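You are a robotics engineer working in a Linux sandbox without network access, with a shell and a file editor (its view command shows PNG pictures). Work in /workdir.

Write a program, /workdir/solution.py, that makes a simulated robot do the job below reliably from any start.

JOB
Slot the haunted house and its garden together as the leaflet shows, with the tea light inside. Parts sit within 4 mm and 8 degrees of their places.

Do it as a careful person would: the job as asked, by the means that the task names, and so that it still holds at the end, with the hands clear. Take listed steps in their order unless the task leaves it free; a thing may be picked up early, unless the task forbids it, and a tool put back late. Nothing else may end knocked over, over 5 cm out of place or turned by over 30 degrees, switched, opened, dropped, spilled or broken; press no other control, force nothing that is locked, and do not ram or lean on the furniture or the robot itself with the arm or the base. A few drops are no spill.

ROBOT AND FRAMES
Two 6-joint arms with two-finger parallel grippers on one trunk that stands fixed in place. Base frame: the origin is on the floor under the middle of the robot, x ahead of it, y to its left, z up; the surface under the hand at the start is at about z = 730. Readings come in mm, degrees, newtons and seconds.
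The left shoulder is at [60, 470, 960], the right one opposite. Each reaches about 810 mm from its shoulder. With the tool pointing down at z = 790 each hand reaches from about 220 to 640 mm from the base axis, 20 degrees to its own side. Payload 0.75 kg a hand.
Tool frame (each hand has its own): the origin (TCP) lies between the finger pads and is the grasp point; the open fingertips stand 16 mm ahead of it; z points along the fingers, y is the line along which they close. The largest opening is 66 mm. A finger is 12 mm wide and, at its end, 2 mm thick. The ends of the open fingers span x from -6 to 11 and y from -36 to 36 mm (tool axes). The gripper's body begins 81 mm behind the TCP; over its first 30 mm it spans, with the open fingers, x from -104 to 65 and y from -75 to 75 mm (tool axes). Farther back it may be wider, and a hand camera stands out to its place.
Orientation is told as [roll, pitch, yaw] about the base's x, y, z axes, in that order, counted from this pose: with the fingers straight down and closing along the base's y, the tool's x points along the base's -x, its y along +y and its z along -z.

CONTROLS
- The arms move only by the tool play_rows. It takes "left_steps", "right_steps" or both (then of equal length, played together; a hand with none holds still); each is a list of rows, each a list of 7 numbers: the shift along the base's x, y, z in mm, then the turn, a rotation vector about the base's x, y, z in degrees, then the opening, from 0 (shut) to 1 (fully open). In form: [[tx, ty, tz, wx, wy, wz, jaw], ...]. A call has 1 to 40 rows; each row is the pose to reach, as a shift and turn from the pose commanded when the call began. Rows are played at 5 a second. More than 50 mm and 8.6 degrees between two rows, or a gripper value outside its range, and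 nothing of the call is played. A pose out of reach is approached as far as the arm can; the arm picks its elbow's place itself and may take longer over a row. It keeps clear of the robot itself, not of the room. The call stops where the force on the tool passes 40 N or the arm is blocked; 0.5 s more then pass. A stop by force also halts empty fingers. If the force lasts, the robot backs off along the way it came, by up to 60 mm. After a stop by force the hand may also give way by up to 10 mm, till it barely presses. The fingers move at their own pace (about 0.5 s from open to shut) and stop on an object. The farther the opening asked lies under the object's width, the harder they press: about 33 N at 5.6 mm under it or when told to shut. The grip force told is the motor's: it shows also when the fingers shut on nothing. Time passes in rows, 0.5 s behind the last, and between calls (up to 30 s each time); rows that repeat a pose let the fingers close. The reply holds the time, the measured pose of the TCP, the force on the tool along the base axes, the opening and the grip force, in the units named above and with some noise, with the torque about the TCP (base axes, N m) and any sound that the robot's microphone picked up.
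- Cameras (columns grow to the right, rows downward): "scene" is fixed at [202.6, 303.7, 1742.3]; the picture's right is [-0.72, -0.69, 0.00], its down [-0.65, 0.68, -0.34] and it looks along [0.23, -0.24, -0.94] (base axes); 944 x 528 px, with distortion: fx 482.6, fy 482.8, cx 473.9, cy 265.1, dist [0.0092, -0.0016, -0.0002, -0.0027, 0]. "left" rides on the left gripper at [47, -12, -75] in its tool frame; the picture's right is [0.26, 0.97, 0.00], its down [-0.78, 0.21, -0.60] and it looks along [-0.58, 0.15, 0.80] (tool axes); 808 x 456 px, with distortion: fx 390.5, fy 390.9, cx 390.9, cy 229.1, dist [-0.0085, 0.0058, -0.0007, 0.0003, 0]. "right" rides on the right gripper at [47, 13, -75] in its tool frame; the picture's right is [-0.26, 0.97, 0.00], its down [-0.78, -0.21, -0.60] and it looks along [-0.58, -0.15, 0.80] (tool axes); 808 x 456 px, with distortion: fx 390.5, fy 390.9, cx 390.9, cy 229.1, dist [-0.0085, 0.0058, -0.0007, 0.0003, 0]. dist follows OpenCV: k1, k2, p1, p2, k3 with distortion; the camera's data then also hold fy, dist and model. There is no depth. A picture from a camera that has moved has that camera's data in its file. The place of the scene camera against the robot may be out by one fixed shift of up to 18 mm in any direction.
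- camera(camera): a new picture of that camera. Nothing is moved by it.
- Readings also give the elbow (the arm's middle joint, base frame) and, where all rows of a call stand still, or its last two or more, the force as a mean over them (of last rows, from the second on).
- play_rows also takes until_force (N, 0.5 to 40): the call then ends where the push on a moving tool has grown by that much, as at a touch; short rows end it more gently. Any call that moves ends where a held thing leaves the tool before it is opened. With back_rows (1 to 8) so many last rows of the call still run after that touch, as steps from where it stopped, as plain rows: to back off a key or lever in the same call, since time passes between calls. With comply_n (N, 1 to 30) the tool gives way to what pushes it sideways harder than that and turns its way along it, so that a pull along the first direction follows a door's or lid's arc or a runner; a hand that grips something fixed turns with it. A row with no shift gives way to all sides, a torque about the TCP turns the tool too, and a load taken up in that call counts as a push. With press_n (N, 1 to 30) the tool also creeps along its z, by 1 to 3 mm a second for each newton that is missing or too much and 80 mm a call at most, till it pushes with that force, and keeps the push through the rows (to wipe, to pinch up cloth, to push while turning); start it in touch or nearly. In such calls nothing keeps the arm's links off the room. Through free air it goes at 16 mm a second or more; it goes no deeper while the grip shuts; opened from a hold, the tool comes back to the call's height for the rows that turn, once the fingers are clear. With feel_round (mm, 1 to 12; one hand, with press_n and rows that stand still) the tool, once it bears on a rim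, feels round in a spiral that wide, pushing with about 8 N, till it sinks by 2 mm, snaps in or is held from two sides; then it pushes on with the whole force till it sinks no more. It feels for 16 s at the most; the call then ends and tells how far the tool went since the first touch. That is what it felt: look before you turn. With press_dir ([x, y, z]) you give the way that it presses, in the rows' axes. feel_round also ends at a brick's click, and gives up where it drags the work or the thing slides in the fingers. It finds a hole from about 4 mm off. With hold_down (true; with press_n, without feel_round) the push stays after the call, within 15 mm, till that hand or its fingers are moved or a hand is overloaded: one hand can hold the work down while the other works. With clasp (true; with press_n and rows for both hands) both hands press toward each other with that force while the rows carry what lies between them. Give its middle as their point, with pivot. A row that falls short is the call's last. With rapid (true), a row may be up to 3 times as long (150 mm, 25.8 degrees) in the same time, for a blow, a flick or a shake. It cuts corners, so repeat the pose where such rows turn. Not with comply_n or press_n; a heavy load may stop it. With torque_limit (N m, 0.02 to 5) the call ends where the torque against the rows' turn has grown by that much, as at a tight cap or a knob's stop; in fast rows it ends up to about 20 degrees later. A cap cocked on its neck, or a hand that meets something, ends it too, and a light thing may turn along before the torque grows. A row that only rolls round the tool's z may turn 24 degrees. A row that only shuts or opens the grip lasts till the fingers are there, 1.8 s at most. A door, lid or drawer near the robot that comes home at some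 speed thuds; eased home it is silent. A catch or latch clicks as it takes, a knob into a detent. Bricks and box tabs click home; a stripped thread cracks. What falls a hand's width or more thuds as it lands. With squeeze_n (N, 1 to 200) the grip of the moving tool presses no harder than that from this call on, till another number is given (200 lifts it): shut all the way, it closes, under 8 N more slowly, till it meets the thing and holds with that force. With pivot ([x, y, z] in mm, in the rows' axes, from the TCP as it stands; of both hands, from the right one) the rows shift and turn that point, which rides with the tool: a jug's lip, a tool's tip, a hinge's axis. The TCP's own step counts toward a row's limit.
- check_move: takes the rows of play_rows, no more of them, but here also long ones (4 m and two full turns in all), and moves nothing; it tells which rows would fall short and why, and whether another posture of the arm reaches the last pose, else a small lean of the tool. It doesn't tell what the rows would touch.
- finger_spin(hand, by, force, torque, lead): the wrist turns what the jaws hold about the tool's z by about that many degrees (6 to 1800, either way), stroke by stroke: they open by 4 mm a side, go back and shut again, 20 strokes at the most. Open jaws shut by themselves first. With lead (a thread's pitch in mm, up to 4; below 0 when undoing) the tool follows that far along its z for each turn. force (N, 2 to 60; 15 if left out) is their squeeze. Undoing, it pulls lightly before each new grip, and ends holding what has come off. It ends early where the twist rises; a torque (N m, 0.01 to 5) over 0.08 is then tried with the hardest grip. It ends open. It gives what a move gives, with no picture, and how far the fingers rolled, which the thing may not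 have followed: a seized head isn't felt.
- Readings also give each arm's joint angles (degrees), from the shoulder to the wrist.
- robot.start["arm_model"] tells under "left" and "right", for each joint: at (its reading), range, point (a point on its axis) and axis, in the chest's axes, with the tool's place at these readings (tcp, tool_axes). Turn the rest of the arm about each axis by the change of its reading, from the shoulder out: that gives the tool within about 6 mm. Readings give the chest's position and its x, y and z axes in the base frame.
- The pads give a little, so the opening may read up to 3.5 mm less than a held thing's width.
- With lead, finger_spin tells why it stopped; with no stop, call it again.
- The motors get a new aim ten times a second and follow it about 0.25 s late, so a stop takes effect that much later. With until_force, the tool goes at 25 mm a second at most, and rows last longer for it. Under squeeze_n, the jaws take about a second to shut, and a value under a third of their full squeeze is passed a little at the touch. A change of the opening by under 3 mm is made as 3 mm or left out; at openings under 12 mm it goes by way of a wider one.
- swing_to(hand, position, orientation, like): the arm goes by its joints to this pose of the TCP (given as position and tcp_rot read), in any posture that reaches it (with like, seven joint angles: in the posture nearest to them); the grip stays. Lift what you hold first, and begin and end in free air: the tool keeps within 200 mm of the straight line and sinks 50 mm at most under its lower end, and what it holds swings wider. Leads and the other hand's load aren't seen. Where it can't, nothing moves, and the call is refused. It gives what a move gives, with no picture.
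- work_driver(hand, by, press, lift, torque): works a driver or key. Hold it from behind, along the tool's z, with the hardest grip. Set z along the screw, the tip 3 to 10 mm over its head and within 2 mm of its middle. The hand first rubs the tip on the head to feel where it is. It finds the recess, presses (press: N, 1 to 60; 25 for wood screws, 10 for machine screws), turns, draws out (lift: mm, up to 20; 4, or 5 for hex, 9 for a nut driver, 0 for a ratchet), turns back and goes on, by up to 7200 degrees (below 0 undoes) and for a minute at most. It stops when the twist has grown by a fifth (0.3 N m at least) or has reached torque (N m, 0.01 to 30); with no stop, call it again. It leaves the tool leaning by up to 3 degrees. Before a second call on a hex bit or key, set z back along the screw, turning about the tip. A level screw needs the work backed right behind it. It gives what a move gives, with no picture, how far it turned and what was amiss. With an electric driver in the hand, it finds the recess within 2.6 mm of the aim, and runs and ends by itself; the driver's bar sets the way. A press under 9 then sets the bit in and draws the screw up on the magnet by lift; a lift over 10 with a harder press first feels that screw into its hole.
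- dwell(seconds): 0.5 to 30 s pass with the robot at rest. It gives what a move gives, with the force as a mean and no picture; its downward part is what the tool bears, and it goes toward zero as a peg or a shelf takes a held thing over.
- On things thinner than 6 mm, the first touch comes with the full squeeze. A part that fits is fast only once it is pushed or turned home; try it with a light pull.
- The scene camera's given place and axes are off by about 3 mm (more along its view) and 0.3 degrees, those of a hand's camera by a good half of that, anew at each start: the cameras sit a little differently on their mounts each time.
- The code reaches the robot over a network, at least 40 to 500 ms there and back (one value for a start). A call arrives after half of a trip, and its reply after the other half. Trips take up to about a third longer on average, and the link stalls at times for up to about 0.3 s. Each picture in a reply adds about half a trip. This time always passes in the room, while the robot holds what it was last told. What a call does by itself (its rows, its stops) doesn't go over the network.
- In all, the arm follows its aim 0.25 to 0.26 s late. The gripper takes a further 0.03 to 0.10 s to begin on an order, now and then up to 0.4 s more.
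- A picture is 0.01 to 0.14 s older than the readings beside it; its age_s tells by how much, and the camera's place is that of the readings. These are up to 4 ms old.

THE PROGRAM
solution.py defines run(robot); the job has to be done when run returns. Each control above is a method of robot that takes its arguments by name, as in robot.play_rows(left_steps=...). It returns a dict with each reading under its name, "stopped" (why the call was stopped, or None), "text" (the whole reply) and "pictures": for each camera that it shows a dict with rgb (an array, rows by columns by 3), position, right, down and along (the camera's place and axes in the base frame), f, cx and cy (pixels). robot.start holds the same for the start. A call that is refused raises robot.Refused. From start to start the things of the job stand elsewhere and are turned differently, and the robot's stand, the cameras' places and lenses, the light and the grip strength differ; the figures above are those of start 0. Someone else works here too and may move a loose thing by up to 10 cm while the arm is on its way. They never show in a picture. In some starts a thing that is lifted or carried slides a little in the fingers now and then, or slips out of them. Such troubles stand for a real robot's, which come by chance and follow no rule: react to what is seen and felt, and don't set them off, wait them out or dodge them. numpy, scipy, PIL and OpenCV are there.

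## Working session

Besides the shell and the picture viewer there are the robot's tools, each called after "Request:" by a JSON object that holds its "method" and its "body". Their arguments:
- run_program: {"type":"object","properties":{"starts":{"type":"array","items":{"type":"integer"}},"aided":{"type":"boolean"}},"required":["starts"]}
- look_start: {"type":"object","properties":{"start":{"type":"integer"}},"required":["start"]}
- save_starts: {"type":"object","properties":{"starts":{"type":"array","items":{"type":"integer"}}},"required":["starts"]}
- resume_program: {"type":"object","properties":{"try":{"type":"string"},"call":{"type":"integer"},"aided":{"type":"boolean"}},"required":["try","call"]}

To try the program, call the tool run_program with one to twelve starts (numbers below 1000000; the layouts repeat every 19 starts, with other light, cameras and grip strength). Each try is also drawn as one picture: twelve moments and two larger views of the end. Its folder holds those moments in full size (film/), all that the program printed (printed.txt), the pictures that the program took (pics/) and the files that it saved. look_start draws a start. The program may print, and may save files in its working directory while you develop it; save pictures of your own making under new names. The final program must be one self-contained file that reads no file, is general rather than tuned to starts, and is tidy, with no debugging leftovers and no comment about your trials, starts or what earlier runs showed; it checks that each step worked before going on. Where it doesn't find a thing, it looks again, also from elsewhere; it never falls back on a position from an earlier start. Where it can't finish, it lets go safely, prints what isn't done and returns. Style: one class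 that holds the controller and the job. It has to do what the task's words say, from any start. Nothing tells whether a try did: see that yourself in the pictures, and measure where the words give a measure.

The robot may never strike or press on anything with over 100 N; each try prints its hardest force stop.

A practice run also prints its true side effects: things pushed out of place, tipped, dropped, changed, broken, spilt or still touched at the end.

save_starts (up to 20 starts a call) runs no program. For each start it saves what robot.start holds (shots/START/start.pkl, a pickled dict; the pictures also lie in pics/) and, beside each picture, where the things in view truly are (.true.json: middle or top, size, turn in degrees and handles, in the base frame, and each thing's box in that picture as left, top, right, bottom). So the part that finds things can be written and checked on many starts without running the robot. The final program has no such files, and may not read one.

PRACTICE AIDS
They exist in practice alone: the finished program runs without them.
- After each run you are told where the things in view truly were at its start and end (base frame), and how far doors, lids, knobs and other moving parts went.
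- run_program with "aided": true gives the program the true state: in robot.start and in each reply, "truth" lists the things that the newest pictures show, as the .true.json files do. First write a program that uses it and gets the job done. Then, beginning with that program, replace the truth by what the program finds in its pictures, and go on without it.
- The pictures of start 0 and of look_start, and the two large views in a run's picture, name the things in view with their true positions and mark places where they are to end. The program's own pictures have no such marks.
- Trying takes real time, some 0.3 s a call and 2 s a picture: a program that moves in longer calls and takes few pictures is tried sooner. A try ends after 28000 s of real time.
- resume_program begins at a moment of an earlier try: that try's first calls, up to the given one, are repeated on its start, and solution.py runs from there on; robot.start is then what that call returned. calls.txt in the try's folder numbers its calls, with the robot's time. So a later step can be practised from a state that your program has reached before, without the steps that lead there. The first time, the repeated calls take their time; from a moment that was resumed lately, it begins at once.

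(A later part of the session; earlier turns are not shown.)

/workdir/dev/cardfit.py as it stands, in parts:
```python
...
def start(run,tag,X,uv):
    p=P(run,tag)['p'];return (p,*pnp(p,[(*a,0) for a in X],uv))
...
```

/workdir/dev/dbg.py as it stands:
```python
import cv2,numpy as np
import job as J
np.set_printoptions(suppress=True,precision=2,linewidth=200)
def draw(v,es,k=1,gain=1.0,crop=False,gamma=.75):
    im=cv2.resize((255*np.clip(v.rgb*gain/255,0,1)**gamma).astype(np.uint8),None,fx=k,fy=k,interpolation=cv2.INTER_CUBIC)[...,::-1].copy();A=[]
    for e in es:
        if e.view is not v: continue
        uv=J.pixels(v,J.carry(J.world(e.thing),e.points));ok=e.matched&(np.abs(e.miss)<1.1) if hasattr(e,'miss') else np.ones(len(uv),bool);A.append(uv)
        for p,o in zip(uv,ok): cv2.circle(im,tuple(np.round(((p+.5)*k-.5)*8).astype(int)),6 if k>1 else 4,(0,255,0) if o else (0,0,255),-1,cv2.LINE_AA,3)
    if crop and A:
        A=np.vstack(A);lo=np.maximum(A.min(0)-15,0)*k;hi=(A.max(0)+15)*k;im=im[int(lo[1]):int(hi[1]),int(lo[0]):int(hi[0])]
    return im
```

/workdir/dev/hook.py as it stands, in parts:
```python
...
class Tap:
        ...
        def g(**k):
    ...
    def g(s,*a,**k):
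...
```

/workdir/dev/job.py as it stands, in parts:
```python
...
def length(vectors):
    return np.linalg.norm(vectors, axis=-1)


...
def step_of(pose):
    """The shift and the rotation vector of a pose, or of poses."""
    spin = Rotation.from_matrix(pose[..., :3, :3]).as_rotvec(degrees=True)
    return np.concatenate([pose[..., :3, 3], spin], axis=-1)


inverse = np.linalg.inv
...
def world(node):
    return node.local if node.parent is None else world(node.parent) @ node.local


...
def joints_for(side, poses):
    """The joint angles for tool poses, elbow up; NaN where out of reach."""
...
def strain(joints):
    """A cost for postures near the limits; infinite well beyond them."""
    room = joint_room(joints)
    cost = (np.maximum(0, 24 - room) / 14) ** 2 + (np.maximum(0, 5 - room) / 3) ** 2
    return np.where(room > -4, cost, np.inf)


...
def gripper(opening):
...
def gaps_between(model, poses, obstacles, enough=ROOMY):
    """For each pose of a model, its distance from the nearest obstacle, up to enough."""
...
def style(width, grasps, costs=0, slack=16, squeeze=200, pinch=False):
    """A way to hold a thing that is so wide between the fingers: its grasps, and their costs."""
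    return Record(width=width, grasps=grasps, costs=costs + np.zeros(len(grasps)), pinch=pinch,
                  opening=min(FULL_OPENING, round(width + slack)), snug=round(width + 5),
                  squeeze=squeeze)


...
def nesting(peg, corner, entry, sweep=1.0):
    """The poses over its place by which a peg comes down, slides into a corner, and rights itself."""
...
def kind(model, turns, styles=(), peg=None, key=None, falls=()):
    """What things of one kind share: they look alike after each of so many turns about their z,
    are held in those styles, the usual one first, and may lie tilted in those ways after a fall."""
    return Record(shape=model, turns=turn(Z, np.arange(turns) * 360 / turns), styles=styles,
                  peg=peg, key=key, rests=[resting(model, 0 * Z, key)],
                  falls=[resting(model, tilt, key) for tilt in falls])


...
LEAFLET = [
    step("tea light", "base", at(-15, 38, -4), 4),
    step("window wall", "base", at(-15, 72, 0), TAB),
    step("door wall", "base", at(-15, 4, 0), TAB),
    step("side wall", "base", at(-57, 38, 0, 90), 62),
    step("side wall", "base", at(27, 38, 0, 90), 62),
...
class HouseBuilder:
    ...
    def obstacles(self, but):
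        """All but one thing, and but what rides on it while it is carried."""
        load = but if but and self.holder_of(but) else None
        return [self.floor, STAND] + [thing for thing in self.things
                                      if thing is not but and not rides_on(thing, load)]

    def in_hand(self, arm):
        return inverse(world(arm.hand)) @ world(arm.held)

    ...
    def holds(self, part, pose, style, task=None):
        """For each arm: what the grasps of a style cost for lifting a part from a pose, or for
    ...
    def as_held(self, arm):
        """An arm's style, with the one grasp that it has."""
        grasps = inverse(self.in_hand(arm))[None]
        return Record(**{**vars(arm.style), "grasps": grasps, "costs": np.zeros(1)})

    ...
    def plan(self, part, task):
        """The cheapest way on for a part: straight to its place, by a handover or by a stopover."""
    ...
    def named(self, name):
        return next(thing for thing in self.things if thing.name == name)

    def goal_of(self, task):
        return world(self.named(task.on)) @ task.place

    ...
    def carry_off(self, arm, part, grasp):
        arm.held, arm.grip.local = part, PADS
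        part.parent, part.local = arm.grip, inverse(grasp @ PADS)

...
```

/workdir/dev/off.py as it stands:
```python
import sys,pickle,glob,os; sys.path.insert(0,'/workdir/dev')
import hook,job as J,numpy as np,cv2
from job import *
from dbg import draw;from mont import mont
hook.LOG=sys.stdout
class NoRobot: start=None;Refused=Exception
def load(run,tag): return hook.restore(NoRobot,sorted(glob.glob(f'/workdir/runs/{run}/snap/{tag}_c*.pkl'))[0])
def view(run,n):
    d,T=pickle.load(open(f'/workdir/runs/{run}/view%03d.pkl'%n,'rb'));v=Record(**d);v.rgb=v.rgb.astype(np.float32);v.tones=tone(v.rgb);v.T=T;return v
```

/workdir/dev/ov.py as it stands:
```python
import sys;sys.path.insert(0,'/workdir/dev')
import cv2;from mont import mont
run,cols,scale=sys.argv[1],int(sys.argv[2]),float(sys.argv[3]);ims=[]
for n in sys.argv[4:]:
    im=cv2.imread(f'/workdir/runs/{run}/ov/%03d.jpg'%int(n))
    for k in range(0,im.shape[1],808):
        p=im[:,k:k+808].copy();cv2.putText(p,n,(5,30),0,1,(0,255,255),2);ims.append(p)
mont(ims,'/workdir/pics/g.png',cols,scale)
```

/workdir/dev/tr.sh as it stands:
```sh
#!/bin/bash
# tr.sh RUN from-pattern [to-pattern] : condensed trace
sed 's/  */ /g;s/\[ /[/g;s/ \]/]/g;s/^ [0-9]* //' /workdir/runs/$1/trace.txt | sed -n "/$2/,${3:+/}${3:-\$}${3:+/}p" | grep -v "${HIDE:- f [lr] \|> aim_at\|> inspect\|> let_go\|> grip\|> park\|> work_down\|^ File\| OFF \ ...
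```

```bash
cd /workdir && HIDE="> aim_at\|> let_go\|> park\|^ File\| grip [lr]\| f [lr] " W=190 dev/tr.sh 024_start64 "> check_work" "SEEK" | head -50; echo; HIDE="> aim_at\|> let_go\|> park\|^ File\| grip [lr]\| f [lr] " W=190 dev/tr.sh 024_start64 "TASK 5 " "TASK 7 " | grep "OFF\|M[0-9]\| at " | tail -32
```

```text
c605 > check_work
c614 M141 BAD [195, 196] 2368/0.70 | window wall 14/0.78 46/0.34 [-0. 0. 0. -0. -0. -0.] | base 618/0.96 320/0.79 [0. 0. 0. -0. -0. -0.]
c614 > inspect window wall
c616 M142 ok [197] 768/0.64 | window wall 108/0.62 [-0.9 0.8 -0.1 -0.3 -1.1 0.2] | base 141/0.62 [-0.8 -0.6 -0.3 -0. -0. -0.2]
c616 OFF window wall [-0.46 -0.15 -0.66 0.07 0.33 -0.29]
c616 OFF window wall [-0.46 -0.15 -0.66 0.07 0.33 -0.29]
c616 M143 BAD [195, 196] 2388/0.71 | door wall 0/0.00 0/0.00 [0. 0. 0. -0. -0. -0.] | base 626/0.96 320/0.79 [0. -0. 0. -0. 0. 0.]
c616 > inspect door wall
c619 M144 ok [198] 1181/0.73 | door wall 112/0.76 [0.2 1. -0.8 -0.3 0.3 -0.3] | base 389/0.97 [-0.2 -0.5 -0.9 -0. 0.2 -0.2]
c619 OFF door wall [-0.19 0.3 -0.58 -0.7 0.31 -0.01]
c619 OFF door wall [-0.19 0.3 -0.58 -0.7 0.31 -0.01]
c619 M145 BAD [195, 196] 2381/0.71 | side wall 21/0.95 7/0.17 [-0. -0. 0. 0. -0. 0.] | base 618/0.96 318/0.78 [-0. -0. -0. -0. -0. -0.]
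c619 > inspect side wall
c621 M146 ok [199] 1017/0.71 | side wall 79/0.77 [-1.2 1.1 0.1 3. 0.4 -0.3] | base 314/0.89 [-0.4 0.2 -0.5 0.4 -0.1 0.]
c621 OFF side wall [-0.48 0.83 0.07 2.25 -0.03 -0.59]
c621 OFF side wall [-0.48 0.83 0.07 2.25 -0.03 -0.59]
c621 M147 BAD [195, 196] 2370/0.70 | side wall 0/0.00 3/0.08 [0. 0. 0. 0. -0. -0.] | base 613/0.96 321/0.79 [-0. 0. 0. -0. -0. -0.]
c621 > inspect side wall
c623 M148 ok [200] 1123/0.77 | side wall 69/0.81 [-1.3 0.2 1.1 -0.3 -0.5 -0.8] | base 269/0.95 [1.6 0.6 1.4 -0.4 0.2 -0.1]
c623 OFF side wall [-0.55 -0.81 -0.61 0.61 0.08 -0.23]
c623 OFF side wall [-0.55 -0.81 -0.61 0.61 0.08 -0.23]
c623 M149 BAD [195, 196] 2366/0.71 | roof 77/0.33 96/0.36 [0. 0. 0. 0. 0. -0.] | base 622/0.96 320/0.79 [-0. 0. 0. 0. -0. -0.]
c623 > inspect roof
c625 M150 BAD [201] 1000/0.71 | roof 51/0.18 [0. 0. 0. 0. 0. -0.] | base 266/0.97 [-0. 0. 0. 0. -0. -0.]
c627 M151 BAD [202] 1025/0.69 | roof 57/0.21 [0. 0. 0. 0. 0. -0.] | base 262/0.90 [-0. 0. 0. 0. -0. -0.]
c627 M152 BAD [195, 196] 2366/0.71 | bat 2/0.02 3/0.03 [0. 0. 0. 0. 0. 0.] | base 622/0.96 320/0.79 [-0. 0. 0. 0. -0. -0.]
c627 > inspect bat
c630 M153 BAD [203] 844/0.69 | bat 0/0.00 [0. 0. 0. 0. 0. 0.] | base 240/0.86 [-0. 0. 0. 0. -0. -0.]
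c632 M154 BAD [204] 1041/0.77 | bat 5/0.05 [0. 0. 0. 0. 0. 0.] | base 313/0.88 [-0. 0. 0. 0. -0. -0.]
c632 M155 ok [195, 196] 2366/0.71 | tower 66/0.99 106/0.94 [0. -0.2 -0.2 0.2 -0.2 0.4] | base 622/0.96 320/0.79 [-0.2 -0.6 0.2 -0.1 -0.1 0.1]
c632 OFF tower [-0.36 -0.49 0.43 -0.14 0.14 0.62]
c632 OFF tower [-0.36 -0.49 0.43 -0.14 0.14 0.62]
c632 M156 ok [195, 196] 2370/0.70 | cap 0/0.00 46/0.96 [-0.6 -0.1 0.2 -0.4 0. -0.2] | base 623/0.96 320/0.79 [0. -0. -0. 0. 0. -0.]
c632 OFF cap [-0.04 0.3 0.33 -0.42 0.17 -0.67]
c632 OFF cap [-0.15 0.06 0.74 -0.52 0.26 -0.03]
c632 M157 ok [195, 196] 2370/0.71 | black tree 214/0.91 77/0.96 [0.2 -0.1 0.4 0.1 0.3 0.1] | base 624/0.96 318/0.79 [-0. 0. 0. 0. 0. 0.]
c632 OFF black tree [0.35 -0.19 0.7 -0.18 0.11 0.27]
c632 OFF black tree [0.35 -0.19 0.7 -0.18 0.11 0.27]
c632 M158 ok [195, 196] 2390/0.71 | brown tree 136/0.90 72/0.78 [0.7 0.8 0.8 0.4 0.3 0.] | base 626/0.96 321/0.79 [0. -0. -0. 0. 0. -0.]
c632 OFF brown tree [-0.06 -0.69 0.65 -0.01 0.13 0.22]
c632 OFF brown tree [-0.06 -0.69 0.65 -0.01 0.13 0.22]
c632 M159 ok [195, 196] 2379/0.70 | gravestone 22/0.65 35/0.80 [0.7 0.2 0.5 1. -0.1 -0.] | base 622/0.96 319/0.79 [0. 0. 0. -0. 0. -0.]
c632 OFF gravestone [0.2 0.25 0.17 0.62 1. 0.27]
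c632 OFF gravestone [0.2 0.25 0.17 0.62 1. 0.27]
c632 M160 ok [195, 196] 2377/0.70 | gravestone 23/0.77 50/0.79 [-0.7 0. 0.2 0.6 -0.1 0.1] | base 619/0.96 319/0.79 [-0. -0. -0. -0. -0. -0.]
c632 OFF gravestone [-0.22 0.47 0.1 0.69 0.12 0.22]
c632 OFF gravestone [-0.22 0.47 0.1 0.69 0.12 0.22]
c632 M161 ok [195, 196] 2381/0.71 | pumpkin 32/0.89 9/0.90 [0.4 -0. 0.2 0.1 0.1 -0.1] | base 618/0.96 320/0.79 [0. -0. -0. 0. 0. -0.]
c632 OFF pumpkin [0.16 -0.28 -0.12 -0.53 0.13 -0.14]
c632 OFF pumpkin [0.16 -0.28 -0.12 -0.53 0.13 -0.14]

c274 OFF roof [-0.98 -0.64 -0.12 -0.28 0.2 -0.31]
c276 M64 ok [91, 92] 1198/0.90 | roof 101/0.99 168/0.84 [0.3 0.3 -0. 0.3 -0.3 0.] | base 187/1.00 542/0.97 [-0. -0. -0.3 0. -0. 0.]
c276 OFF roof [0.6 -1.21 0.38 -0.07 0.05 -0.33]
c276 OFF roof [0.6 -1.21 0.38 -0.07 0.05 -0.33]
c280 M65 ok [93] 957/0.89 | roof 210/0.86 [-0.7 -0.1 -1.9 0.2 -0.3 -0.2] | base 546/0.98 [-0.6 0.4 -1.4 0.2 0. 0.1]
c280 OFF roof [0.52 -1.47 -0.17 -0.05 -0.3 -0.6]
c280 OFF roof [0.52 -1.47 -0.17 -0.05 -0.3 -0.6]
c282 M66 ok [94] 381/0.89 | bat 97/0.94 [0.1 1.3 -0.1 0.1 -0.2 0.] | rack 105/1.00 [-1. 0.3 -0.6 0.1 0.2 0.1]
c282 OFF bat [-306.22 -118.96 -139.38 -0.28 -0.18 1.22]
c286 M67 ok [95] 229/0.81 | bat 81/0.82 [0.3 1. 0.8 0.1 0.3 -0.] | rack 38/0.95 [-1. 0.1 0.2 -0.2 -0. -0.]
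c288 OFF bat [-306.68 -117.38 -139.73 -0.07 0.17 0.78]
c290 M68 ok [96] 146/0.84 | rack 35/1.00 [0.2 0.2 -0.2 0.1 -0.1 -0.]
c290 OFF bat [-306.95 -117.82 -109.31 -0.15 -0.06 0.58]
c298 M69 ok [97, 98] 846/0.94 | bat 30/0.70 51/0.82 [1.8 -0.3 -0.4 0.3 0.3 -0.2] | roof 98/0.95 200/0.93 [-1. 0. 0.3 -0.4 0.1 0.3] | base 180/1.00 277/0.98 [-0.7 -0.7 0.7 -0.5 -0.2 0.]
c298 OFF bat [0.95 0.66 18.51 -0.44 0.27 -0.23]
c298 OFF bat [0.95 0.66 18.51 -0.44 0.27 -0.23]
c299 at [-0.6 -0.3 2.9 -0. 0.1 0.1] aim [0. 0. 3. 0. 0. 0.]
c300 at [-0.5 -0.9 -0.9 0.3 0.1 0.2] aim [0. 0. -2.5 0. 0. 0.]
c301 OFF bat [-2.12 -0.81 2.16 0.56 0.49 0.44]
c303 M70 ok [99, 100] 790/0.94 | bat 29/0.78 45/0.88 [0.1 -0.2 -1.1 0.1 -0.5 -0.2] | roof 84/0.94 191/0.89 [0.5 -0.7 0.6 0. 0.5 0.] | base 152/1.00 277/0.97 [0.1 -0.1 0.1 0.1 0.1 -0.]
c303 OFF bat [-0.52 0.02 0.45 0.72 0.52 0.2]
c303 OFF bat [-1.82 1.63 0.54 0.79 0.12 -0.03]
c303 OFF bat [-0.52 0.02 0.45 0.72 0.52 0.2]
c303 OFF bat [-0.52 0.02 0.45 0.72 0.52 0.2]
c304 at [-1.4 0.5 -1.4 0.1 0.4 -0.1] aim [0. 0. -2.5 0. 0. 0.]
c306 OFF bat [0.55 -1.77 -0.78 0.25 0.92 0.1]
c308 M71 ok [101, 102] 795/0.95 | bat 34/0.89 48/0.96 [-0.2 0.1 1.2 0. 0.2 -0.1] | roof 79/0.90 193/0.89 [-0.2 -0.2 -0.5 0. -0.4 0.] | base 151/1.00 278/0.97 [-0.1 -0.1 -0.4 -0.1 -0. 0.]
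c308 OFF bat [-0.39 -0.39 0.68 0.43 0.71 -0.03]
c308 OFF bat [-1.06 1.49 0.68 0.4 0.69 -0.24]
c312 M72 ok [103] 556/0.95 | bat 73/0.97 [-0.7 -0.7 1.2 -1.1 -0.2 0.7] | base 279/0.97 [0.5 0.9 1.9 0.4 -0.1 0.1]
c312 OFF bat [-0.66 -1.05 -0.41 -0.15 0.4 0.65]
c312 OFF bat [-1.43 0.62 -0.26 -0.23 0.4 0.39]
```

```bash
cd /workdir && HIDE="> aim_at\|> let_go\|> park\|^ File\| grip [lr]\| f [lr] " W=190 dev/tr.sh 024_start66 "> check_work" "SEEK" | head -100
```

```text
c611 > check_work
c619 M144 ok [200, 201] 3048/0.87 | window wall 0/0.00 115/0.83 [2.5 1.4 -1.6 -0.1 -0.4 0.] | base 461/0.94 303/0.84 [2.7 1.3 -1.8 0.4 -0.3 -0.]
c619 OFF window wall [-0.37 -0.2 -1.11 -0.43 -0.02 -0.05]
c619 OFF window wall [-0.37 -0.2 -1.11 -0.43 -0.02 -0.05]
c619 M145 ok [200, 201] 3053/0.88 | door wall 104/0.88 0/0.00 [-0.2 1.5 0.4 -1. -0.1 0.1] | base 463/0.94 306/0.84 [-0. -0. -0. 0. -0. -0.]
c619 OFF door wall [-0.47 0.31 -0.37 -1.42 -0.14 -0.24]
c619 OFF door wall [-0.47 0.31 -0.37 -1.42 -0.14 -0.24]
c619 M146 ok [200, 201] 3047/0.87 | side wall 17/0.61 26/0.58 [-0.2 0.8 0.1 0.5 -0.1 -0.6] | base 461/0.94 306/0.84 [0. -0. 0. 0. 0. -0.]
c619 OFF side wall [-0.62 -0.72 -0.14 -0.27 -0.33 -0.25]
c619 OFF side wall [-0.62 -0.72 -0.14 -0.27 -0.33 -0.25]
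c619 M147 ok [200, 201] 3050/0.88 | side wall 22/0.56 39/0.81 [1.3 -0.3 0. -0.5 0.1 -0.4] | base 461/0.94 305/0.84 [0. -0. -0. 0. 0. 0.]
c619 OFF side wall [0.61 0.56 0.14 -0.02 0.26 -0.21]
c619 OFF side wall [0.61 0.56 0.14 -0.02 0.26 -0.21]
c619 M148 ok [200, 201] 3054/0.88 | roof 121/0.71 295/0.96 [-0.1 -4.8 0.6 -0.5 -0.2 -0.4] | base 462/0.94 304/0.84 [-0. 0. -0. 0. -0. -0.]
c619 OFF roof [0.43 -5.25 -0.15 0.02 -0.01 -0.2]
c619 > inspect roof
c621 M149 ok [202] 1387/0.89 | roof 221/0.92 [0.5 -0.8 -0.3 0. 0. 0.] | base 364/0.89 [-0.4 0.4 -0. -0.2 0.1 0.]
c621 OFF roof [0.65 -5.45 -0.3 -0.19 0.16 -0.22]
c621 M150 ok [200, 201] 3119/0.89 | bat 0/0.00 76/0.96 [-0.6 2. 0.5 1.4 -0.2 -0.3] | base 462/0.94 302/0.83 [0.3 -0.4 0.1 0. -0.1 -0.1]
c621 OFF bat [-0.52 0.89 -0.58 1.86 -0.07 0.28]
c621 OFF bat [-0.82 6.79 -0.35 1.82 -0.02 0.07]
c621 > inspect bat
c623 M151 ok [203] 1538/0.91 | bat 104/0.95 [-0.3 -0.5 0.6 -1.1 -0.4 0.2] | base 368/0.90 [-0.4 -0.4 0.6 -0.2 0.1 0.1]
c623 OFF bat [-0.23 0.78 -0.03 0.83 -0.49 0.34]
c623 OFF bat [-0.82 6.23 -0.18 0.88 -0.5 0.15]
c623 M152 ok [200, 201] 3104/0.89 | tower 137/0.91 98/0.95 [-0.6 -1.5 0.5 -0.3 -0. 0.1] | base 451/0.94 302/0.83 [0.4 0.4 -0.6 0.2 -0.1 -0.1]
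c623 OFF tower [-0.13 0.4 0.36 0.04 -0.1 0.47]
c623 OFF tower [-0.13 0.4 0.36 0.04 -0.1 0.47]
c623 M153 ok [200, 201] 3120/0.89 | cap 81/0.88 0/0.00 [0.7 0.5 -0.1 0. -0.1 0.1] | base 456/0.94 304/0.84 [-0. -0. -0. 0. -0. -0.]
c623 OFF cap [-0.86 -0.6 1.01 -0.05 -0.08 -0.04]
c623 OFF cap [-1.12 -0.26 1.49 -0.04 -0.11 0.45]
c623 M154 ok [200, 201] 3115/0.89 | black tree 180/0.86 193/0.89 [-0.3 -0.8 0. -0.7 -0.1 0.2] | base 456/0.94 303/0.83 [0. -0. 0. 0. 0. -0.]
c623 OFF black tree [-0.66 0.01 0.36 -0.01 0.07 0.51]
c623 OFF black tree [-0.66 0.01 0.36 -0.01 0.07 0.51]
c623 M155 ok [200, 201] 3111/0.89 | brown tree 189/0.90 190/0.94 [0.9 -0.1 -0.2 -0.2 -0.1 -0.1] | base 451/0.94 304/0.84 [-0. 0. 0. -0. -0. 0.]
c623 OFF brown tree [-0.29 0.43 0.3 -0.13 0.16 0.31]
c623 OFF brown tree [-0.29 0.43 0.3 -0.13 0.16 0.31]
c623 M156 ok [200, 201] 3116/0.89 | gravestone 51/0.94 36/0.90 [0. 0.7 -0.1 -0. -0. 0.1] | base 457/0.94 303/0.83 [-0. -0. 0. -0. -0. -0.]
c623 OFF gravestone [-0.71 -0.35 -0.05 -0.1 0.1 0.05]
c623 OFF gravestone [-0.71 -0.35 -0.05 -0.1 0.1 0.05]
c623 M157 ok [200, 201] 3117/0.89 | gravestone 47/0.82 38/0.86 [-0.1 -0.8 -0. -0. 0.1 -0.4] | base 460/0.94 304/0.84 [0. -0. -0. 0. 0. -0.]
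c623 OFF gravestone [0.9 0.19 -0.02 -0.04 -0.82 -0.06]
c623 OFF gravestone [0.9 0.19 -0.02 -0.04 -0.82 -0.06]
c623 M158 ok [200, 201] 3121/0.89 | pumpkin 43/0.74 0/0.00 [-0.7 0. 0. 0.2 -0.1 0.] | base 462/0.94 304/0.84 [0. 0. 0. -0. -0. -0.]
c623 OFF pumpkin [-0.15 0. -0.05 0.14 -1.76 -0.18]
c623 OFF pumpkin [-0.15 0. -0.05 0.14 -1.76 -0.18]
c623 M159 ok [200, 201] 3133/0.89 | ghost 11/0.79 14/0.93 [-0.4 0.3 -0. -0.5 -0. -0.] | base 472/0.94 303/0.83 [-0. -0. 0. -0. 0. -0.]
c623 OFF ghost [0.96 -0.01 0.04 -0.08 -0.71 0.71]
c623 OFF ghost [0.96 -0.01 0.04 -0.08 -0.71 0.71]
c623 M160 ok [200, 201] 3123/0.89 | fence 12/1.00 32/0.94 [-0.8 0.4 -0.1 0.5 0. -0.1] | base 468/0.94 305/0.84 [0. 0. -0. -0. 0. 0.]
c623 OFF fence [0.35 -0.19 0.4 -0.31 -0.32 0.02]
c623 OFF fence [0.35 -0.19 0.4 -0.31 -0.32 0.02]
c623 M161 ok [200, 201] 3129/0.89 | fence 8/0.38 115/0.92 [-0.3 -0. -0.2 1.3 -0. 0.5] | base 471/0.94 304/0.84 [-0. 0. 0. 0. -0. -0.]
c623 OFF fence [0.3 0.87 0.82 4.9 -0.1 0.82]
c623 OFF fence [0.3 0.87 0.82 4.9 -0.1 0.82]
c623 OFF roof [0.58 -5.53 -0.16 -0.05 0.01 -0.18]
c623 OFF bat [-0.23 0.78 -0.03 0.83 -0.49 0.34]
c623 TASK 6 bat cpu 196
c623 > set_part bat
c623 > keep_track bat
c623 > inspect bat
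c625 M162 ok [204] 1299/0.90 | bat 107/0.98 [-0.1 0.1 0.7 -0.2 -0.1 0.3] | base 300/0.91 [-0.7 -0.4 0.7 -0.2 0.2 0.1]
c625 OFF bat [-0.11 0.85 0.16 0.94 -0.74 0.53]
c625 OFF bat [-0.57 6.26 -0.02 0.93 -0.72 0.34]
c625 > advance bat bat
c625 PLAN bat right straight 1.5 tcp [4. 0. 26.] dir [-0.17 0. -0.98]
c630 M163 ok [205] 566/0.91 | bat 81/0.82 [0.3 -0.4 -0.6 -0.4 0.3 -0.7] | base 184/0.97 [0.3 0.5 -1. 0.3 -0. -0.1]
c632 OFF bat [0.24 -0.27 -2.38 0.2 -0.6 0.29]
c632 > seat right bat
c632 OFF bat [0.24 -0.27 -2.38 0.2 -0.6 0.29]
c635 M164 ok [206, 207] 1109/0.89 | bat 36/0.92 47/0.92 [0.2 -0.3 1.5 0.1 0.7 0.1] | roof 90/0.98 184/0.98 [-0.3 -0.2 0.3 0.2 0.3 0.2] | base 146/0.95 103/0.81 [0.1 -0.1 -0.1 -0. -0.1 0.1]
c635 OFF bat [-0.44 -0.14 -1.03 0.3 0.67 0.29]
c635 OFF bat [-0.44 -0.14 -1.03 0.3 0.67 0.29]
c635 > work_down right
c636 at [0.6 0.3 -1.2 -0.2 0.3 0.1] aim [0. 0. -2.5 0. 0. 0.]
c636 > true_up right
c637 OFF bat [0.87 -5.95 -1.14 -0.04 0.46 0.25]
c639 M165 ok [208, 209] 988/0.79 | bat 36/0.90 46/0.87 [0.4 0.1 0.4 -0.1 0. 0.4] | roof 26/0.29 175/0.94 [-0.2 0.5 -0.6 0.4 0. -0.6] | base 132/0.80 99/0.82 [0.2 0.3 0.6 -0.1 0.1 -0.1]
c639 OFF bat [0.09 -5.4 0.05 0.07 0.77 1.33]
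c639 OFF bat [-0.52 0.3 -1.01 -0.36 0.47 0.67]
c639 OFF bat [0.09 -5.4 0.05 0.07 0.77 1.33]
c639 OFF bat [0.09 -5.4 0.05 0.07 0.77 1.33]
c639 > nest right
c640 at [1.3 -0.6 3. -0.1 0.2 -0.1] aim [0. 0. 3. 0. 0. 0.]
c640 > work_down right
c641 at [0.5 -1.3 -1.2 -0.3 0.2 0.3] aim [0. 0. -2.5 0. 0. 0.]
c641 > true_up right
c645 OFF bat [1.42 -5.65 0.26 -0. 0.41 0.9]
c647 M166 ok [210, 211] 984/0.78 | bat 35/0.88 46/0.87 [0.1 0. -0.2 0. -0.1 0.] | roof 30/0.33 176/0.94 [0.3 -0.6 0.1 -0.1 -0.1 0.2] | base 132/0.79 99/0.79 [-0.2 0.4 0.2 -0.1 0.1 0.]
c647 OFF bat [0.54 -5.31 0.13 -0.11 0.59 0.85]
c647 OFF bat [-0.13 0.35 -1.04 -0.4 0.3 0.32]
c647 OFF bat [0.54 -5.31 0.13 -0.11 0.59 0.85]
c647 OFF bat [0.54 -5.31 0.13 -0.11 0.59 0.85]
c647 > nest right
c648 at [-1. -0.2 8.8 -0.3 0.3 0.1] aim [0. 0. 3. 0. 0. 0.]
c648 OFF bat [-1.05 -0.16 8.84 -0.26 0.28 0.12]
c650 M167 ok [212, 213] 931/0.71 | bat 40/0.85 54/0.82 [-0.4 -0. -0.9 0.3 0.2 -0.4] | roof 19/0.19 148/0.79 [0.5 -0.1 -1.9 0.5 1. 0.3] | base 121/0.72 92/0.74 [-0.3 -0.7 -0.9 -0.1 -0.2 0.1]
c650 OFF bat [-0.69 -0.43 9.87 0.45 1.78 -0.63]
c650 OFF bat [-2.55 6.58 7.72 -0.19 0.73 -0.97]
c650 OFF bat [-0.69 -0.43 9.87 0.45 1.78 -0.63]
```

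```bash
cd /workdir && HIDE="> aim_at\|> let_go\|> park\|^ File\| grip [lr]\| f [lr] \| OFF " W=130 dev/tr.sh 024_start64 "TASK 7 " "> check_work" | grep "TASK\|base\|PLAN" | cut -c1-60 | head -70; python3 dev/ov.py 024_start64 2 0.8 150 153
```

```text
c312 TASK 7 tower cpu 119
c315 PLAN tower right straight 0.0 tcp [2. 0. 99.] dir [0. 0
c325 M75 ok [106, 107] 1185/0.90 | tower 191/0.98 149/0.83 [
c329 M76 ok [108, 109] 1105/0.88 | tower 170/0.97 99/0.79 [0
c333 M77 ok [110] 832/0.87 | tower 190/0.86 [-1.3 -0.8 1.7 0
c333 TASK 8 cap cpu 123
c336 PLAN cap right straight 1.2 tcp [3. 0. 18.] dir [-0.09 
c354 M82 ok [117] 533/0.94 | cap 109/0.95 [0.1 0.1 1.9 -0.4 
c354 TASK 9 black tree cpu 126
c357 PLAN black tree right straight 9.4 tcp [16. 0. 96.] dir
c370 M86 ok [121, 122] 1617/0.90 | black tree 71/0.84 232/0.
c374 M87 ok [123, 124] 1518/0.90 | black tree 73/0.81 208/0.
c378 M88 ok [125] 1323/0.91 | black tree 242/0.95 [-0.7 0. 0
c378 TASK 10 brown tree cpu 132
c381 PLAN brown tree right straight 6.6 tcp [-23. 0. 70.] di
c406 M93 ok [131, 132] 1154/0.85 | brown tree 52/0.85 122/0.
c410 M94 ok [133] 851/0.89 | brown tree 159/0.90 [-1.1 0.9 -
c410 TASK 11 gravestone cpu 136
c413 PLAN gravestone right handover 15.3 tcp [18. 0. 25.] di
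c434 PLAN gravestone left straight 1.2 tcp [-18. 0. 30.] dir
c440 M101 ok [140, 141] 1295/0.89 | gravestone 20/0.67 57/0.
c444 M102 ok [142, 143] 1051/0.90 | gravestone 6/0.75 46/0.9
c448 M103 ok [144] 821/0.88 | gravestone 56/0.90 [1.1 -0.5 0
c448 TASK 12 gravestone cpu 146
c450 PLAN gravestone right handover 15.8 tcp [16. 0. 24.] di
c471 PLAN gravestone left straight 0.4 tcp [-15. 0. 39.] dir
c471 NOPATH left [76. 18. 83. -59. 48. 24.] [31. 41. 82. 37.
c478 M109 ok [150, 151] 1205/0.86 | gravestone 18/0.60 59/0.
c482 M110 ok [152, 153] 1072/0.87 | gravestone 10/0.91 46/0.
c486 M111 ok [154] 823/0.88 | gravestone 60/0.95 [1. -0.7 0.
c486 TASK 13 pumpkin cpu 156
c488 PLAN pumpkin right straight 9.8 tcp [2. 0. 35.] dir [0.
c504 M115 ok [158, 159] 1579/0.87 | pumpkin 46/0.85 81/0.86 
c507 M116 ok [160, 161] 1494/0.86 | pumpkin 41/0.85 75/0.85 
c510 M117 ok [162, 163] 1287/0.79 | pumpkin 42/0.88 75/0.86 
c514 M118 ok [164, 165] 1155/0.79 | pumpkin 30/0.73 63/0.90 
c518 M119 ok [166] 1006/0.77 | pumpkin 76/0.89 [0.5 -0.8 1.1
c518 TASK 14 ghost cpu 163
c521 PLAN ghost right straight 1.1 tcp [12. 0. 36.] dir [-0.
c533 M123 ok [170, 171] 978/0.70 | ghost 11/0.41 68/0.97 [5.
c537 M124 ok [172, 173] 971/0.72 | ghost 26/0.81 65/0.92 [-3
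c541 M125 ok [174, 175] 994/0.82 | ghost 27/0.96 52/0.98 [-1
c545 M126 ok [176] 833/0.80 | ghost 86/0.98 [-1.6 -0.1 2.3 -
c545 TASK 15 fence cpu 169
c547 PLAN fence left handover 13.6 tcp [18. 0. 25.] dir [-0.
c568 PLAN fence right straight 1.0 tcp [-22. -0. 30.] dir [0
c574 M132 ok [182, 183] 1478/0.89 | fence 60/0.97 89/0.93 [-
c578 M133 ok [184, 185] 1241/0.91 | fence 25/0.83 36/1.00 [0
c582 M134 ok [186] 1079/0.92 | fence 69/0.99 [0.3 0.7 1.2 -1
c582 TASK 16 fence cpu 180
c584 PLAN fence left straight 3.6 tcp [7. 0. 29.] dir [-0.42
c597 M138 ok [190, 191] 1050/0.81 | fence 40/0.98 139/0.91 [
c601 M139 ok [192, 193] 872/0.77 | fence 27/1.00 90/0.81 [0.
c605 M140 ok [194] 649/0.75 | fence 122/0.85 [0.1 0.3 0.7 3.
```

View /workdir/pics/g.png

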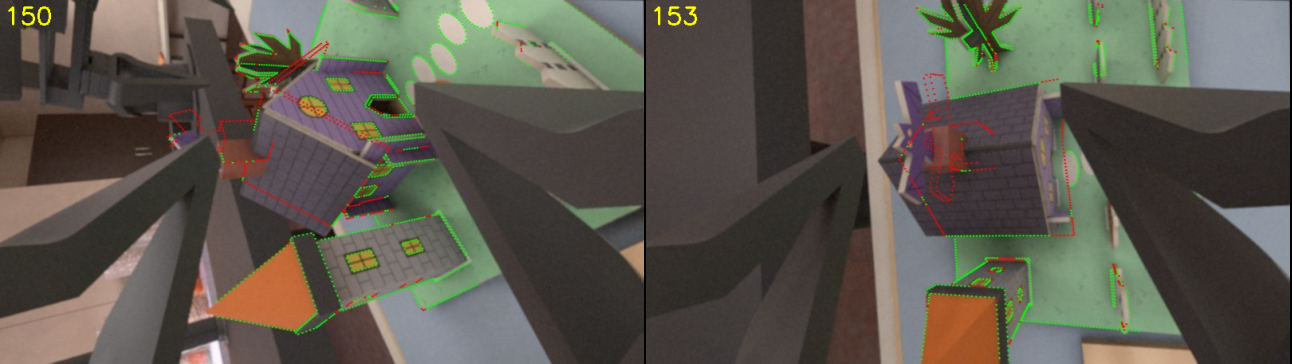

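```bash
cd /workdir && HIDE="> aim_at\|> let_go\|> park\|^ File\| grip [lr]" W=170 dev/tr.sh 024_start64 "TASK 13 " "TASK 14 " | grep -v "f l" | sed -n '8,40p'; cat > /tmp/a.py <<'E'
import sys;sys.path.insert(0,'/workdir/dev')
from off import *
b=load('024_start64','t13');task=LEAFLET[13];part=b.named('pumpkin')
p=b.plan(part,task);arm=p.start.arm;g=p.start.style.grasps[p.index]
b.carry_off(arm,part,g);arm.style=p.start.style;arm.width=2
tw=b.holds(part,b.goal_of(task),b.as_held(arm),task)[arm.side].twists[0];goal=b.goal_of(task)@tw
print(step_of(inverse(world(b.base))@goal).round(1),g.round(2))
for c in itertools.product((-1,1),repeat=2):
    poses=goal@nesting(part.kind.peg,c,9)[(0,6,19,30),:];hands=poses@inverse(b.in_hand(arm))
    print(c,strain(joints_for(arm.side,hands)).round(1),[(o.name,x.round(1)) for o in b.obstacles(part) for x in [gaps_between(gripper(2),hands,[o],20)] if x.min()<12])
E
python3 /tmp/a.py
```

```text
c488 > advance pumpkin pumpkin
c488 PLAN pumpkin right straight 9.8 tcp [2. 0. 35.] dir [0.09 0. -1.]
c491 f r 44 miss [0.5 1.1 -0.7] [0.12 0.11 -0.03 -0.01 -0.24 0.03] q [18 25 104 -6 51 112] F [0.5, 0.0, 1.9] w 19.4
c492 M113 ok [156] 95/0.90 | pumpkin 43/0.81 [-0.9 -0.5 1.2 1.2 -0.1 -0.2] | rack 52/1.00 [0.7 -0.2 0.4 0.1 0.3 -0.]
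c493 f r 11 miss [-1.1 -0.6 0.] [-0.16 -0.19 0.34 0.31 -0.21 -0.29] q [17 30 104 -6 47 111] F [1.5, -0.3, 1.1] w 19.4
c494 OFF pumpkin [287.47 -18.39 -2.53 -0.02 0.68 0.53]
c494 > lift right rack
c495 f r 22 miss [0.5 -0.2 0.1] [0.01 -0.02 0.01 -0.15 -0.12 0.41] q [17 26 103 -6 52 111] F [-0.5, 1.3, -2.6] w 2.6
c496 M114 ok [157] 46/1.00 | rack 46/1.00 [1. -0.2 -0.4 0.1 0. 0.2]
c496 > seat right pumpkin
c496 OFF pumpkin [287.76 -16.15 27.53 0.24 0.61 0.19]
c499 f r 39 miss [1.5 -0.9 0.7] [-0.12 0.05 -0.24 -0.14 0.16 0.28] q [41 56 48 5 75 -49] F [-7.0, -5.4, 0.4] w 2.6
c504 M115 ok [158, 159] 1579/0.87 | pumpkin 46/0.85 81/0.86 [-0.9 -0.3 -0.4 0.1 -0.2 -0.1] | base 102/1.00 477/0.96 [0.1 -1. -0.9 0.1 -0.2 -0.1]
c504 OFF pumpkin [-2.36 -0.17 22.71 -0.06 0.01 -0.32]
c504 OFF pumpkin [-2.36 -1.36 22.67 2.44 0.01 -0.32]
c504 > nest right
c505 f r 33 miss [5.7 -3.6 6.2] [-0.5 -0.52 -0.21 -0.44 0.21 0.58] q [41 57 48 5 73 -49] F [-6.1, -7.5, 7.0] w 2.6
c505 at [-3.5 -5.8 9.4 -0.6 -0.1 -0.9] aim [0. 0. 3. 0. 0. 0.]
c505 OFF pumpkin [-3.5 -6.42 9.18 1.88 -0.03 -0.93]
c507 M116 ok [160, 161] 1494/0.86 | pumpkin 41/0.85 75/0.85 [-0.1 0.1 -0.1 0.2 0.1 -0.1] | base 112/0.98 463/0.95 [-0.1 0.2 0.2 -0. -0. -0.]
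c507 OFF pumpkin [-4.97 -6.64 8.79 2.08 0.15 -1.01]
c507 OFF pumpkin [-4.97 -6.05 9.06 -0.42 0.12 -1.02]
c507 OFF pumpkin [-4.97 -6.64 8.79 2.08 0.15 -1.01]
c507 > nest right
c508 f r 33 miss [1.9 0.2 5.8] [-0.04 -0.72 0.3 -0.21 -0.24 0.41] q [41 57 49 5 72 -49] F [-5.9, -6.5, 7.9] w 2.6
c508 at [0.4 -2. 8.9 -0.6 -0.3 -0.4] aim [0. 0. 3. 0. 0. 0.]
c508 OFF pumpkin [0.4 -2.58 8.75 1.9 -0.29 -0.41]
c510 M117 ok [162, 163] 1287/0.79 | pumpkin 42/0.88 75/0.86 [-0.1 0.2 -0. 0.4 -0.3 0.] | base 100/1.00 463/0.96 [0.3 -0.1 0.1 0.2 0.1 0.]
c510 OFF pumpkin [-1.35 -2.41 8.64 2.2 -0.64 -0.44]
c510 OFF pumpkin [-1.35 -1.83 8.73 -0.3 -0.65 -0.42]
c510 OFF pumpkin [-1.35 -2.41 8.64 2.2 -0.64 -0.44]
c510 > nest right
c511 f r 33 miss [-0.6 0.8 0.2] [0.18 -0.35 0.65 -0.22 -0.67 0.6] q [42 58 49 5 72 -49] F [-5.9, -5.7, 0.5] w 2.6
     0 c486  PLAN pumpkin right straight 9.4  tcp [-24.   0.  24.] dir [ 0.87  0.   -0.5 ]
[-62. -38.  -0.   0.  -0.  -0.] [[ -0.5    0.     0.87 -24.28]
 [  0.     1.     0.     0.  ]
 [ -0.87   0.    -0.5   23.67]
 [  0.     0.     0.     1.  ]]
(-1, -1) [0.2 0.6 0.7 0.4] [('base', array([20. , 18.4, 12.7, 10.1])), ('rack', array([20. , 10.4,  4.7,  6.3])), ('ghost', array([13.7,  9. ,  3.9, 13.4])), ('cap', array([ 2.9,  6.8, 11. ,  9.9])), ('tower', array([ 6.1, 10.2, 14. ,  6. ]))]
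(-1, 1) [0.2 0.2 0.4 0.4] [('base', array([20. , 18.4, 12.7, 10.1])), ('rack', array([20. , 10.4,  4.7,  6.3])), ('cap', array([ 2.9, 11.9, 13.9,  9.9])), ('tower', array([6.1, 5.8, 5.8, 6. ]))]
(1, -1) [0.2 0.6 0.7 0.4] [('base', array([20. , 18.4, 12.7, 10.1])), ('rack', array([20. , 10.4,  4.7,  6.3])), ('ghost', array([13.7,  9. ,  3.9, 13.4])), ('cap', array([ 2.9,  6.8, 11. ,  9.9])), ('tower', array([ 6.1, 10.2, 14. ,  6. ]))]
(1, 1) [0.2 0.2 0.4 0.4] [('base', array([20. , 18.4, 12.7, 10.1])), ('rack', array([20. , 10.4,  4.7,  6.3])), ('cap', array([ 2.9, 11.9, 13.9,  9.9])), ('tower', array([6.1, 5.8, 5.8, 6. ]))]
```

```bash
cd /workdir && grep -ah "PLAN pumpkin\|PLAN ghost" runs/02[34]*/trace.txt | sed 's/  */ /g' | cut -d' ' -f4- | sort | head -70; cat > /tmp/a.py <<'E'
import sys;sys.path.insert(0,'/workdir/dev')
from off import *
b=load('024_start64','t13');task=LEAFLET[13];part=b.named('pumpkin')
st=part.kind.styles[0];arm=b.arms[1]
k=(length(st.grasps[:,:3,3]-(2,0,35))+30*length(st.grasps[:,:3,2]-(.09,0,-1))).argmin();g=st.grasps[k]
b.carry_off(arm,part,g);arm.style=st;arm.width=2
tw=b.holds(part,b.goal_of(task),b.as_held(arm),task)[arm.side].twists[0];goal=b.goal_of(task)@tw
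print(step_of(inverse(world(b.base))@goal).round(1),g.round(2))
for c in itertools.product((-1,1),repeat=2):
    poses=goal@nesting(part.kind.peg,c,9)[(0,6,19,30),:];hands=poses@inverse(b.in_hand(arm))
    print(c,strain(joints_for(arm.side,hands)).round(1),[(o.name,x.round(1)) for o in b.obstacles(part) for x in [gaps_between(gripper(2),hands,[o],20)] if x.min()<12])
E
python3 /tmp/a.py;  python3 dev/ov.py 024_start64 1 0.8 116 117
```

```text
PLAN ghost left straight 0.5 tcp [-16. 0. 48.] dir [ 0.57 -0. -0.82]
PLAN ghost left straight 0.8 tcp [-18. 0. 46.] dir [ 0.71 -0. -0.71]
PLAN ghost left straight 1.8 tcp [-16. 0. 24.] dir [ 0.82 -0. -0.57]
PLAN ghost left straight 1.9 
PLAN ghost left straight 5.3 tcp [-10. -0. 51.] dir [ 0.42 -0. -0.91]
PLAN ghost right handover 12.2 tcp [-6. 0. 58.] lean -45
PLAN ghost right handover 12.7 tcp [17. 0. 23.] dir [-0.64 0. -0.77]
PLAN ghost right handover 13.1 tcp [18. 0. 46.] dir [-0.71 0. -0.71]
PLAN ghost right handover 13.3 tcp [17. 0. 23.] dir [-0.64 0. -0.77]
PLAN ghost right handover 18.2 tcp [17. 0. 23.] dir [-0.64 0. -0.77]
PLAN ghost right straight 1.1 tcp [12. 0. 36.] dir [-0.5 0. -0.87]
PLAN ghost right straight 3.2 tcp [ 7. 0. 53.] lean 25
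PLAN ghost right straight 3.8 tcp [ 7. 0. 53.] lean 25
PLAN ghost right straight 4.1 tcp [ 7. 0. 53.] dir [-0.42 0. -0.91]
PLAN ghost right straight 4.1 tcp [ 7. 0. 53.] lean 25
PLAN ghost right straight 4.3 tcp [ 7. 0. 53.] dir [-0.42 0. -0.91]
PLAN ghost right straight 4.9 tcp [-2. 0. 55.] dir [ 0.42 0. -0.91]
PLAN pumpkin left straight 3.3 tcp [-24. -0. 24.] dir [ 0.87 0. -0.5 ]
PLAN pumpkin left straight 3.4 
PLAN pumpkin left straight 3.4 tcp [-21. -0. 23.] dir [ 0.91 0. -0.42]
PLAN pumpkin left straight 7.4 tcp [ 9. 0. 27.] dir [ 0.17 0. -0.98]
PLAN pumpkin left straight 8.5 tcp [ 9. 0. 31.] dir [ 0.17 0. -0.98]
PLAN pumpkin right handover 14.4 tcp [18. 0. 25.] lean 20
PLAN pumpkin right handover 15.6 tcp [18. 0. 25.] dir [-0.34 0. -0.94]
PLAN pumpkin right handover 16.2 tcp [15. 0. 27.] dir [-0.09 0. -1. ]
PLAN pumpkin right stopover 20.0 tcp [-1. 0. 31.] dir [ 0.34 0. -0.94]
PLAN pumpkin right stopover 31.8 tcp [-8. 0. 34.] dir [ 0.57 0. -0.82]
PLAN pumpkin right straight 4.6 tcp [ 2. 0. 35.] lean -5
PLAN pumpkin right straight 5.2 tcp [-2. 0. 27.] dir [ 0. 0. -1.]
PLAN pumpkin right straight 5.6 tcp [ 2. 0. 35.] lean -0
PLAN pumpkin right straight 5.7 tcp [ 2. 0. 35.] dir [ 0. 0. -1.]
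PLAN pumpkin right straight 6.4 tcp [ 9. 0. 27.] dir [ 0.17 0. -0.98]
PLAN pumpkin right straight 7.4 tcp [ 6. 0. 35.] lean -5
PLAN pumpkin right straight 9.8 tcp [ 2. 0. 35.] dir [ 0.09 0. -1. ]
[-62.  -38.2  -0.    2.5  -0.   -0. ] [[-1.    0.    0.09  1.53]
 [ 0.    1.    0.    0.  ]
 [-0.09  0.   -1.   35.18]
 [ 0.    0.    0.    1.  ]]
(-1, -1) [1.  inf inf 1.2] [('bat', array([ 3.7, 20. , 20. ,  9. ])), ('cap', array([12.3, 20. , 20. ,  4.5])), ('side wall', array([17.8, 20. , 20. , 11. ])), ('roof', array([ 6.2, 19.3, 20. ,  4.6])), ('tower', array([20. , 20. , 20. , 10.8]))]
(-1, 1) [1.  0.2 0.2 1.2] [('bat', array([ 3.7, 12.1, 12.7,  9. ])), ('cap', array([12.3,  3.3,  2.9,  4.5])), ('door wall', array([20. ,  0.8, -1. , 18.1])), ('side wall', array([17.8,  2.3, -1. , 11. ])), ('roof', array([ 6.2, -2.3, -2.5,  4.6])), ('tower', array([20. ,  8.5,  8. , 10.8]))]
(1, -1) [1.  inf inf 1.2] [('bat', array([ 3.7, 20. , 20. ,  9. ])), ('cap', array([12.3, 20. , 20. ,  4.5])), ('side wall', array([17.8, 20. , 20. , 11. ])), ('roof', array([ 6.2, 19.3, 20. ,  4.6])), ('tower', array([20. , 20. , 20. , 10.8]))]
(1, 1) [1.  0.2 0.2 1.2] [('bat', array([ 3.7, 12.1, 12.7,  9. ])), ('cap', array([12.3,  3.3,  2.9,  4.5])), ('door wall', array([20. ,  0.8, -1. , 18.1])), ('side wall', array([17.8,  2.3, -1. , 11. ])), ('roof', array([ 6.2, -2.3, -2.5,  4.6])), ('tower', array([20. ,  8.5,  8. , 10.8]))]
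```

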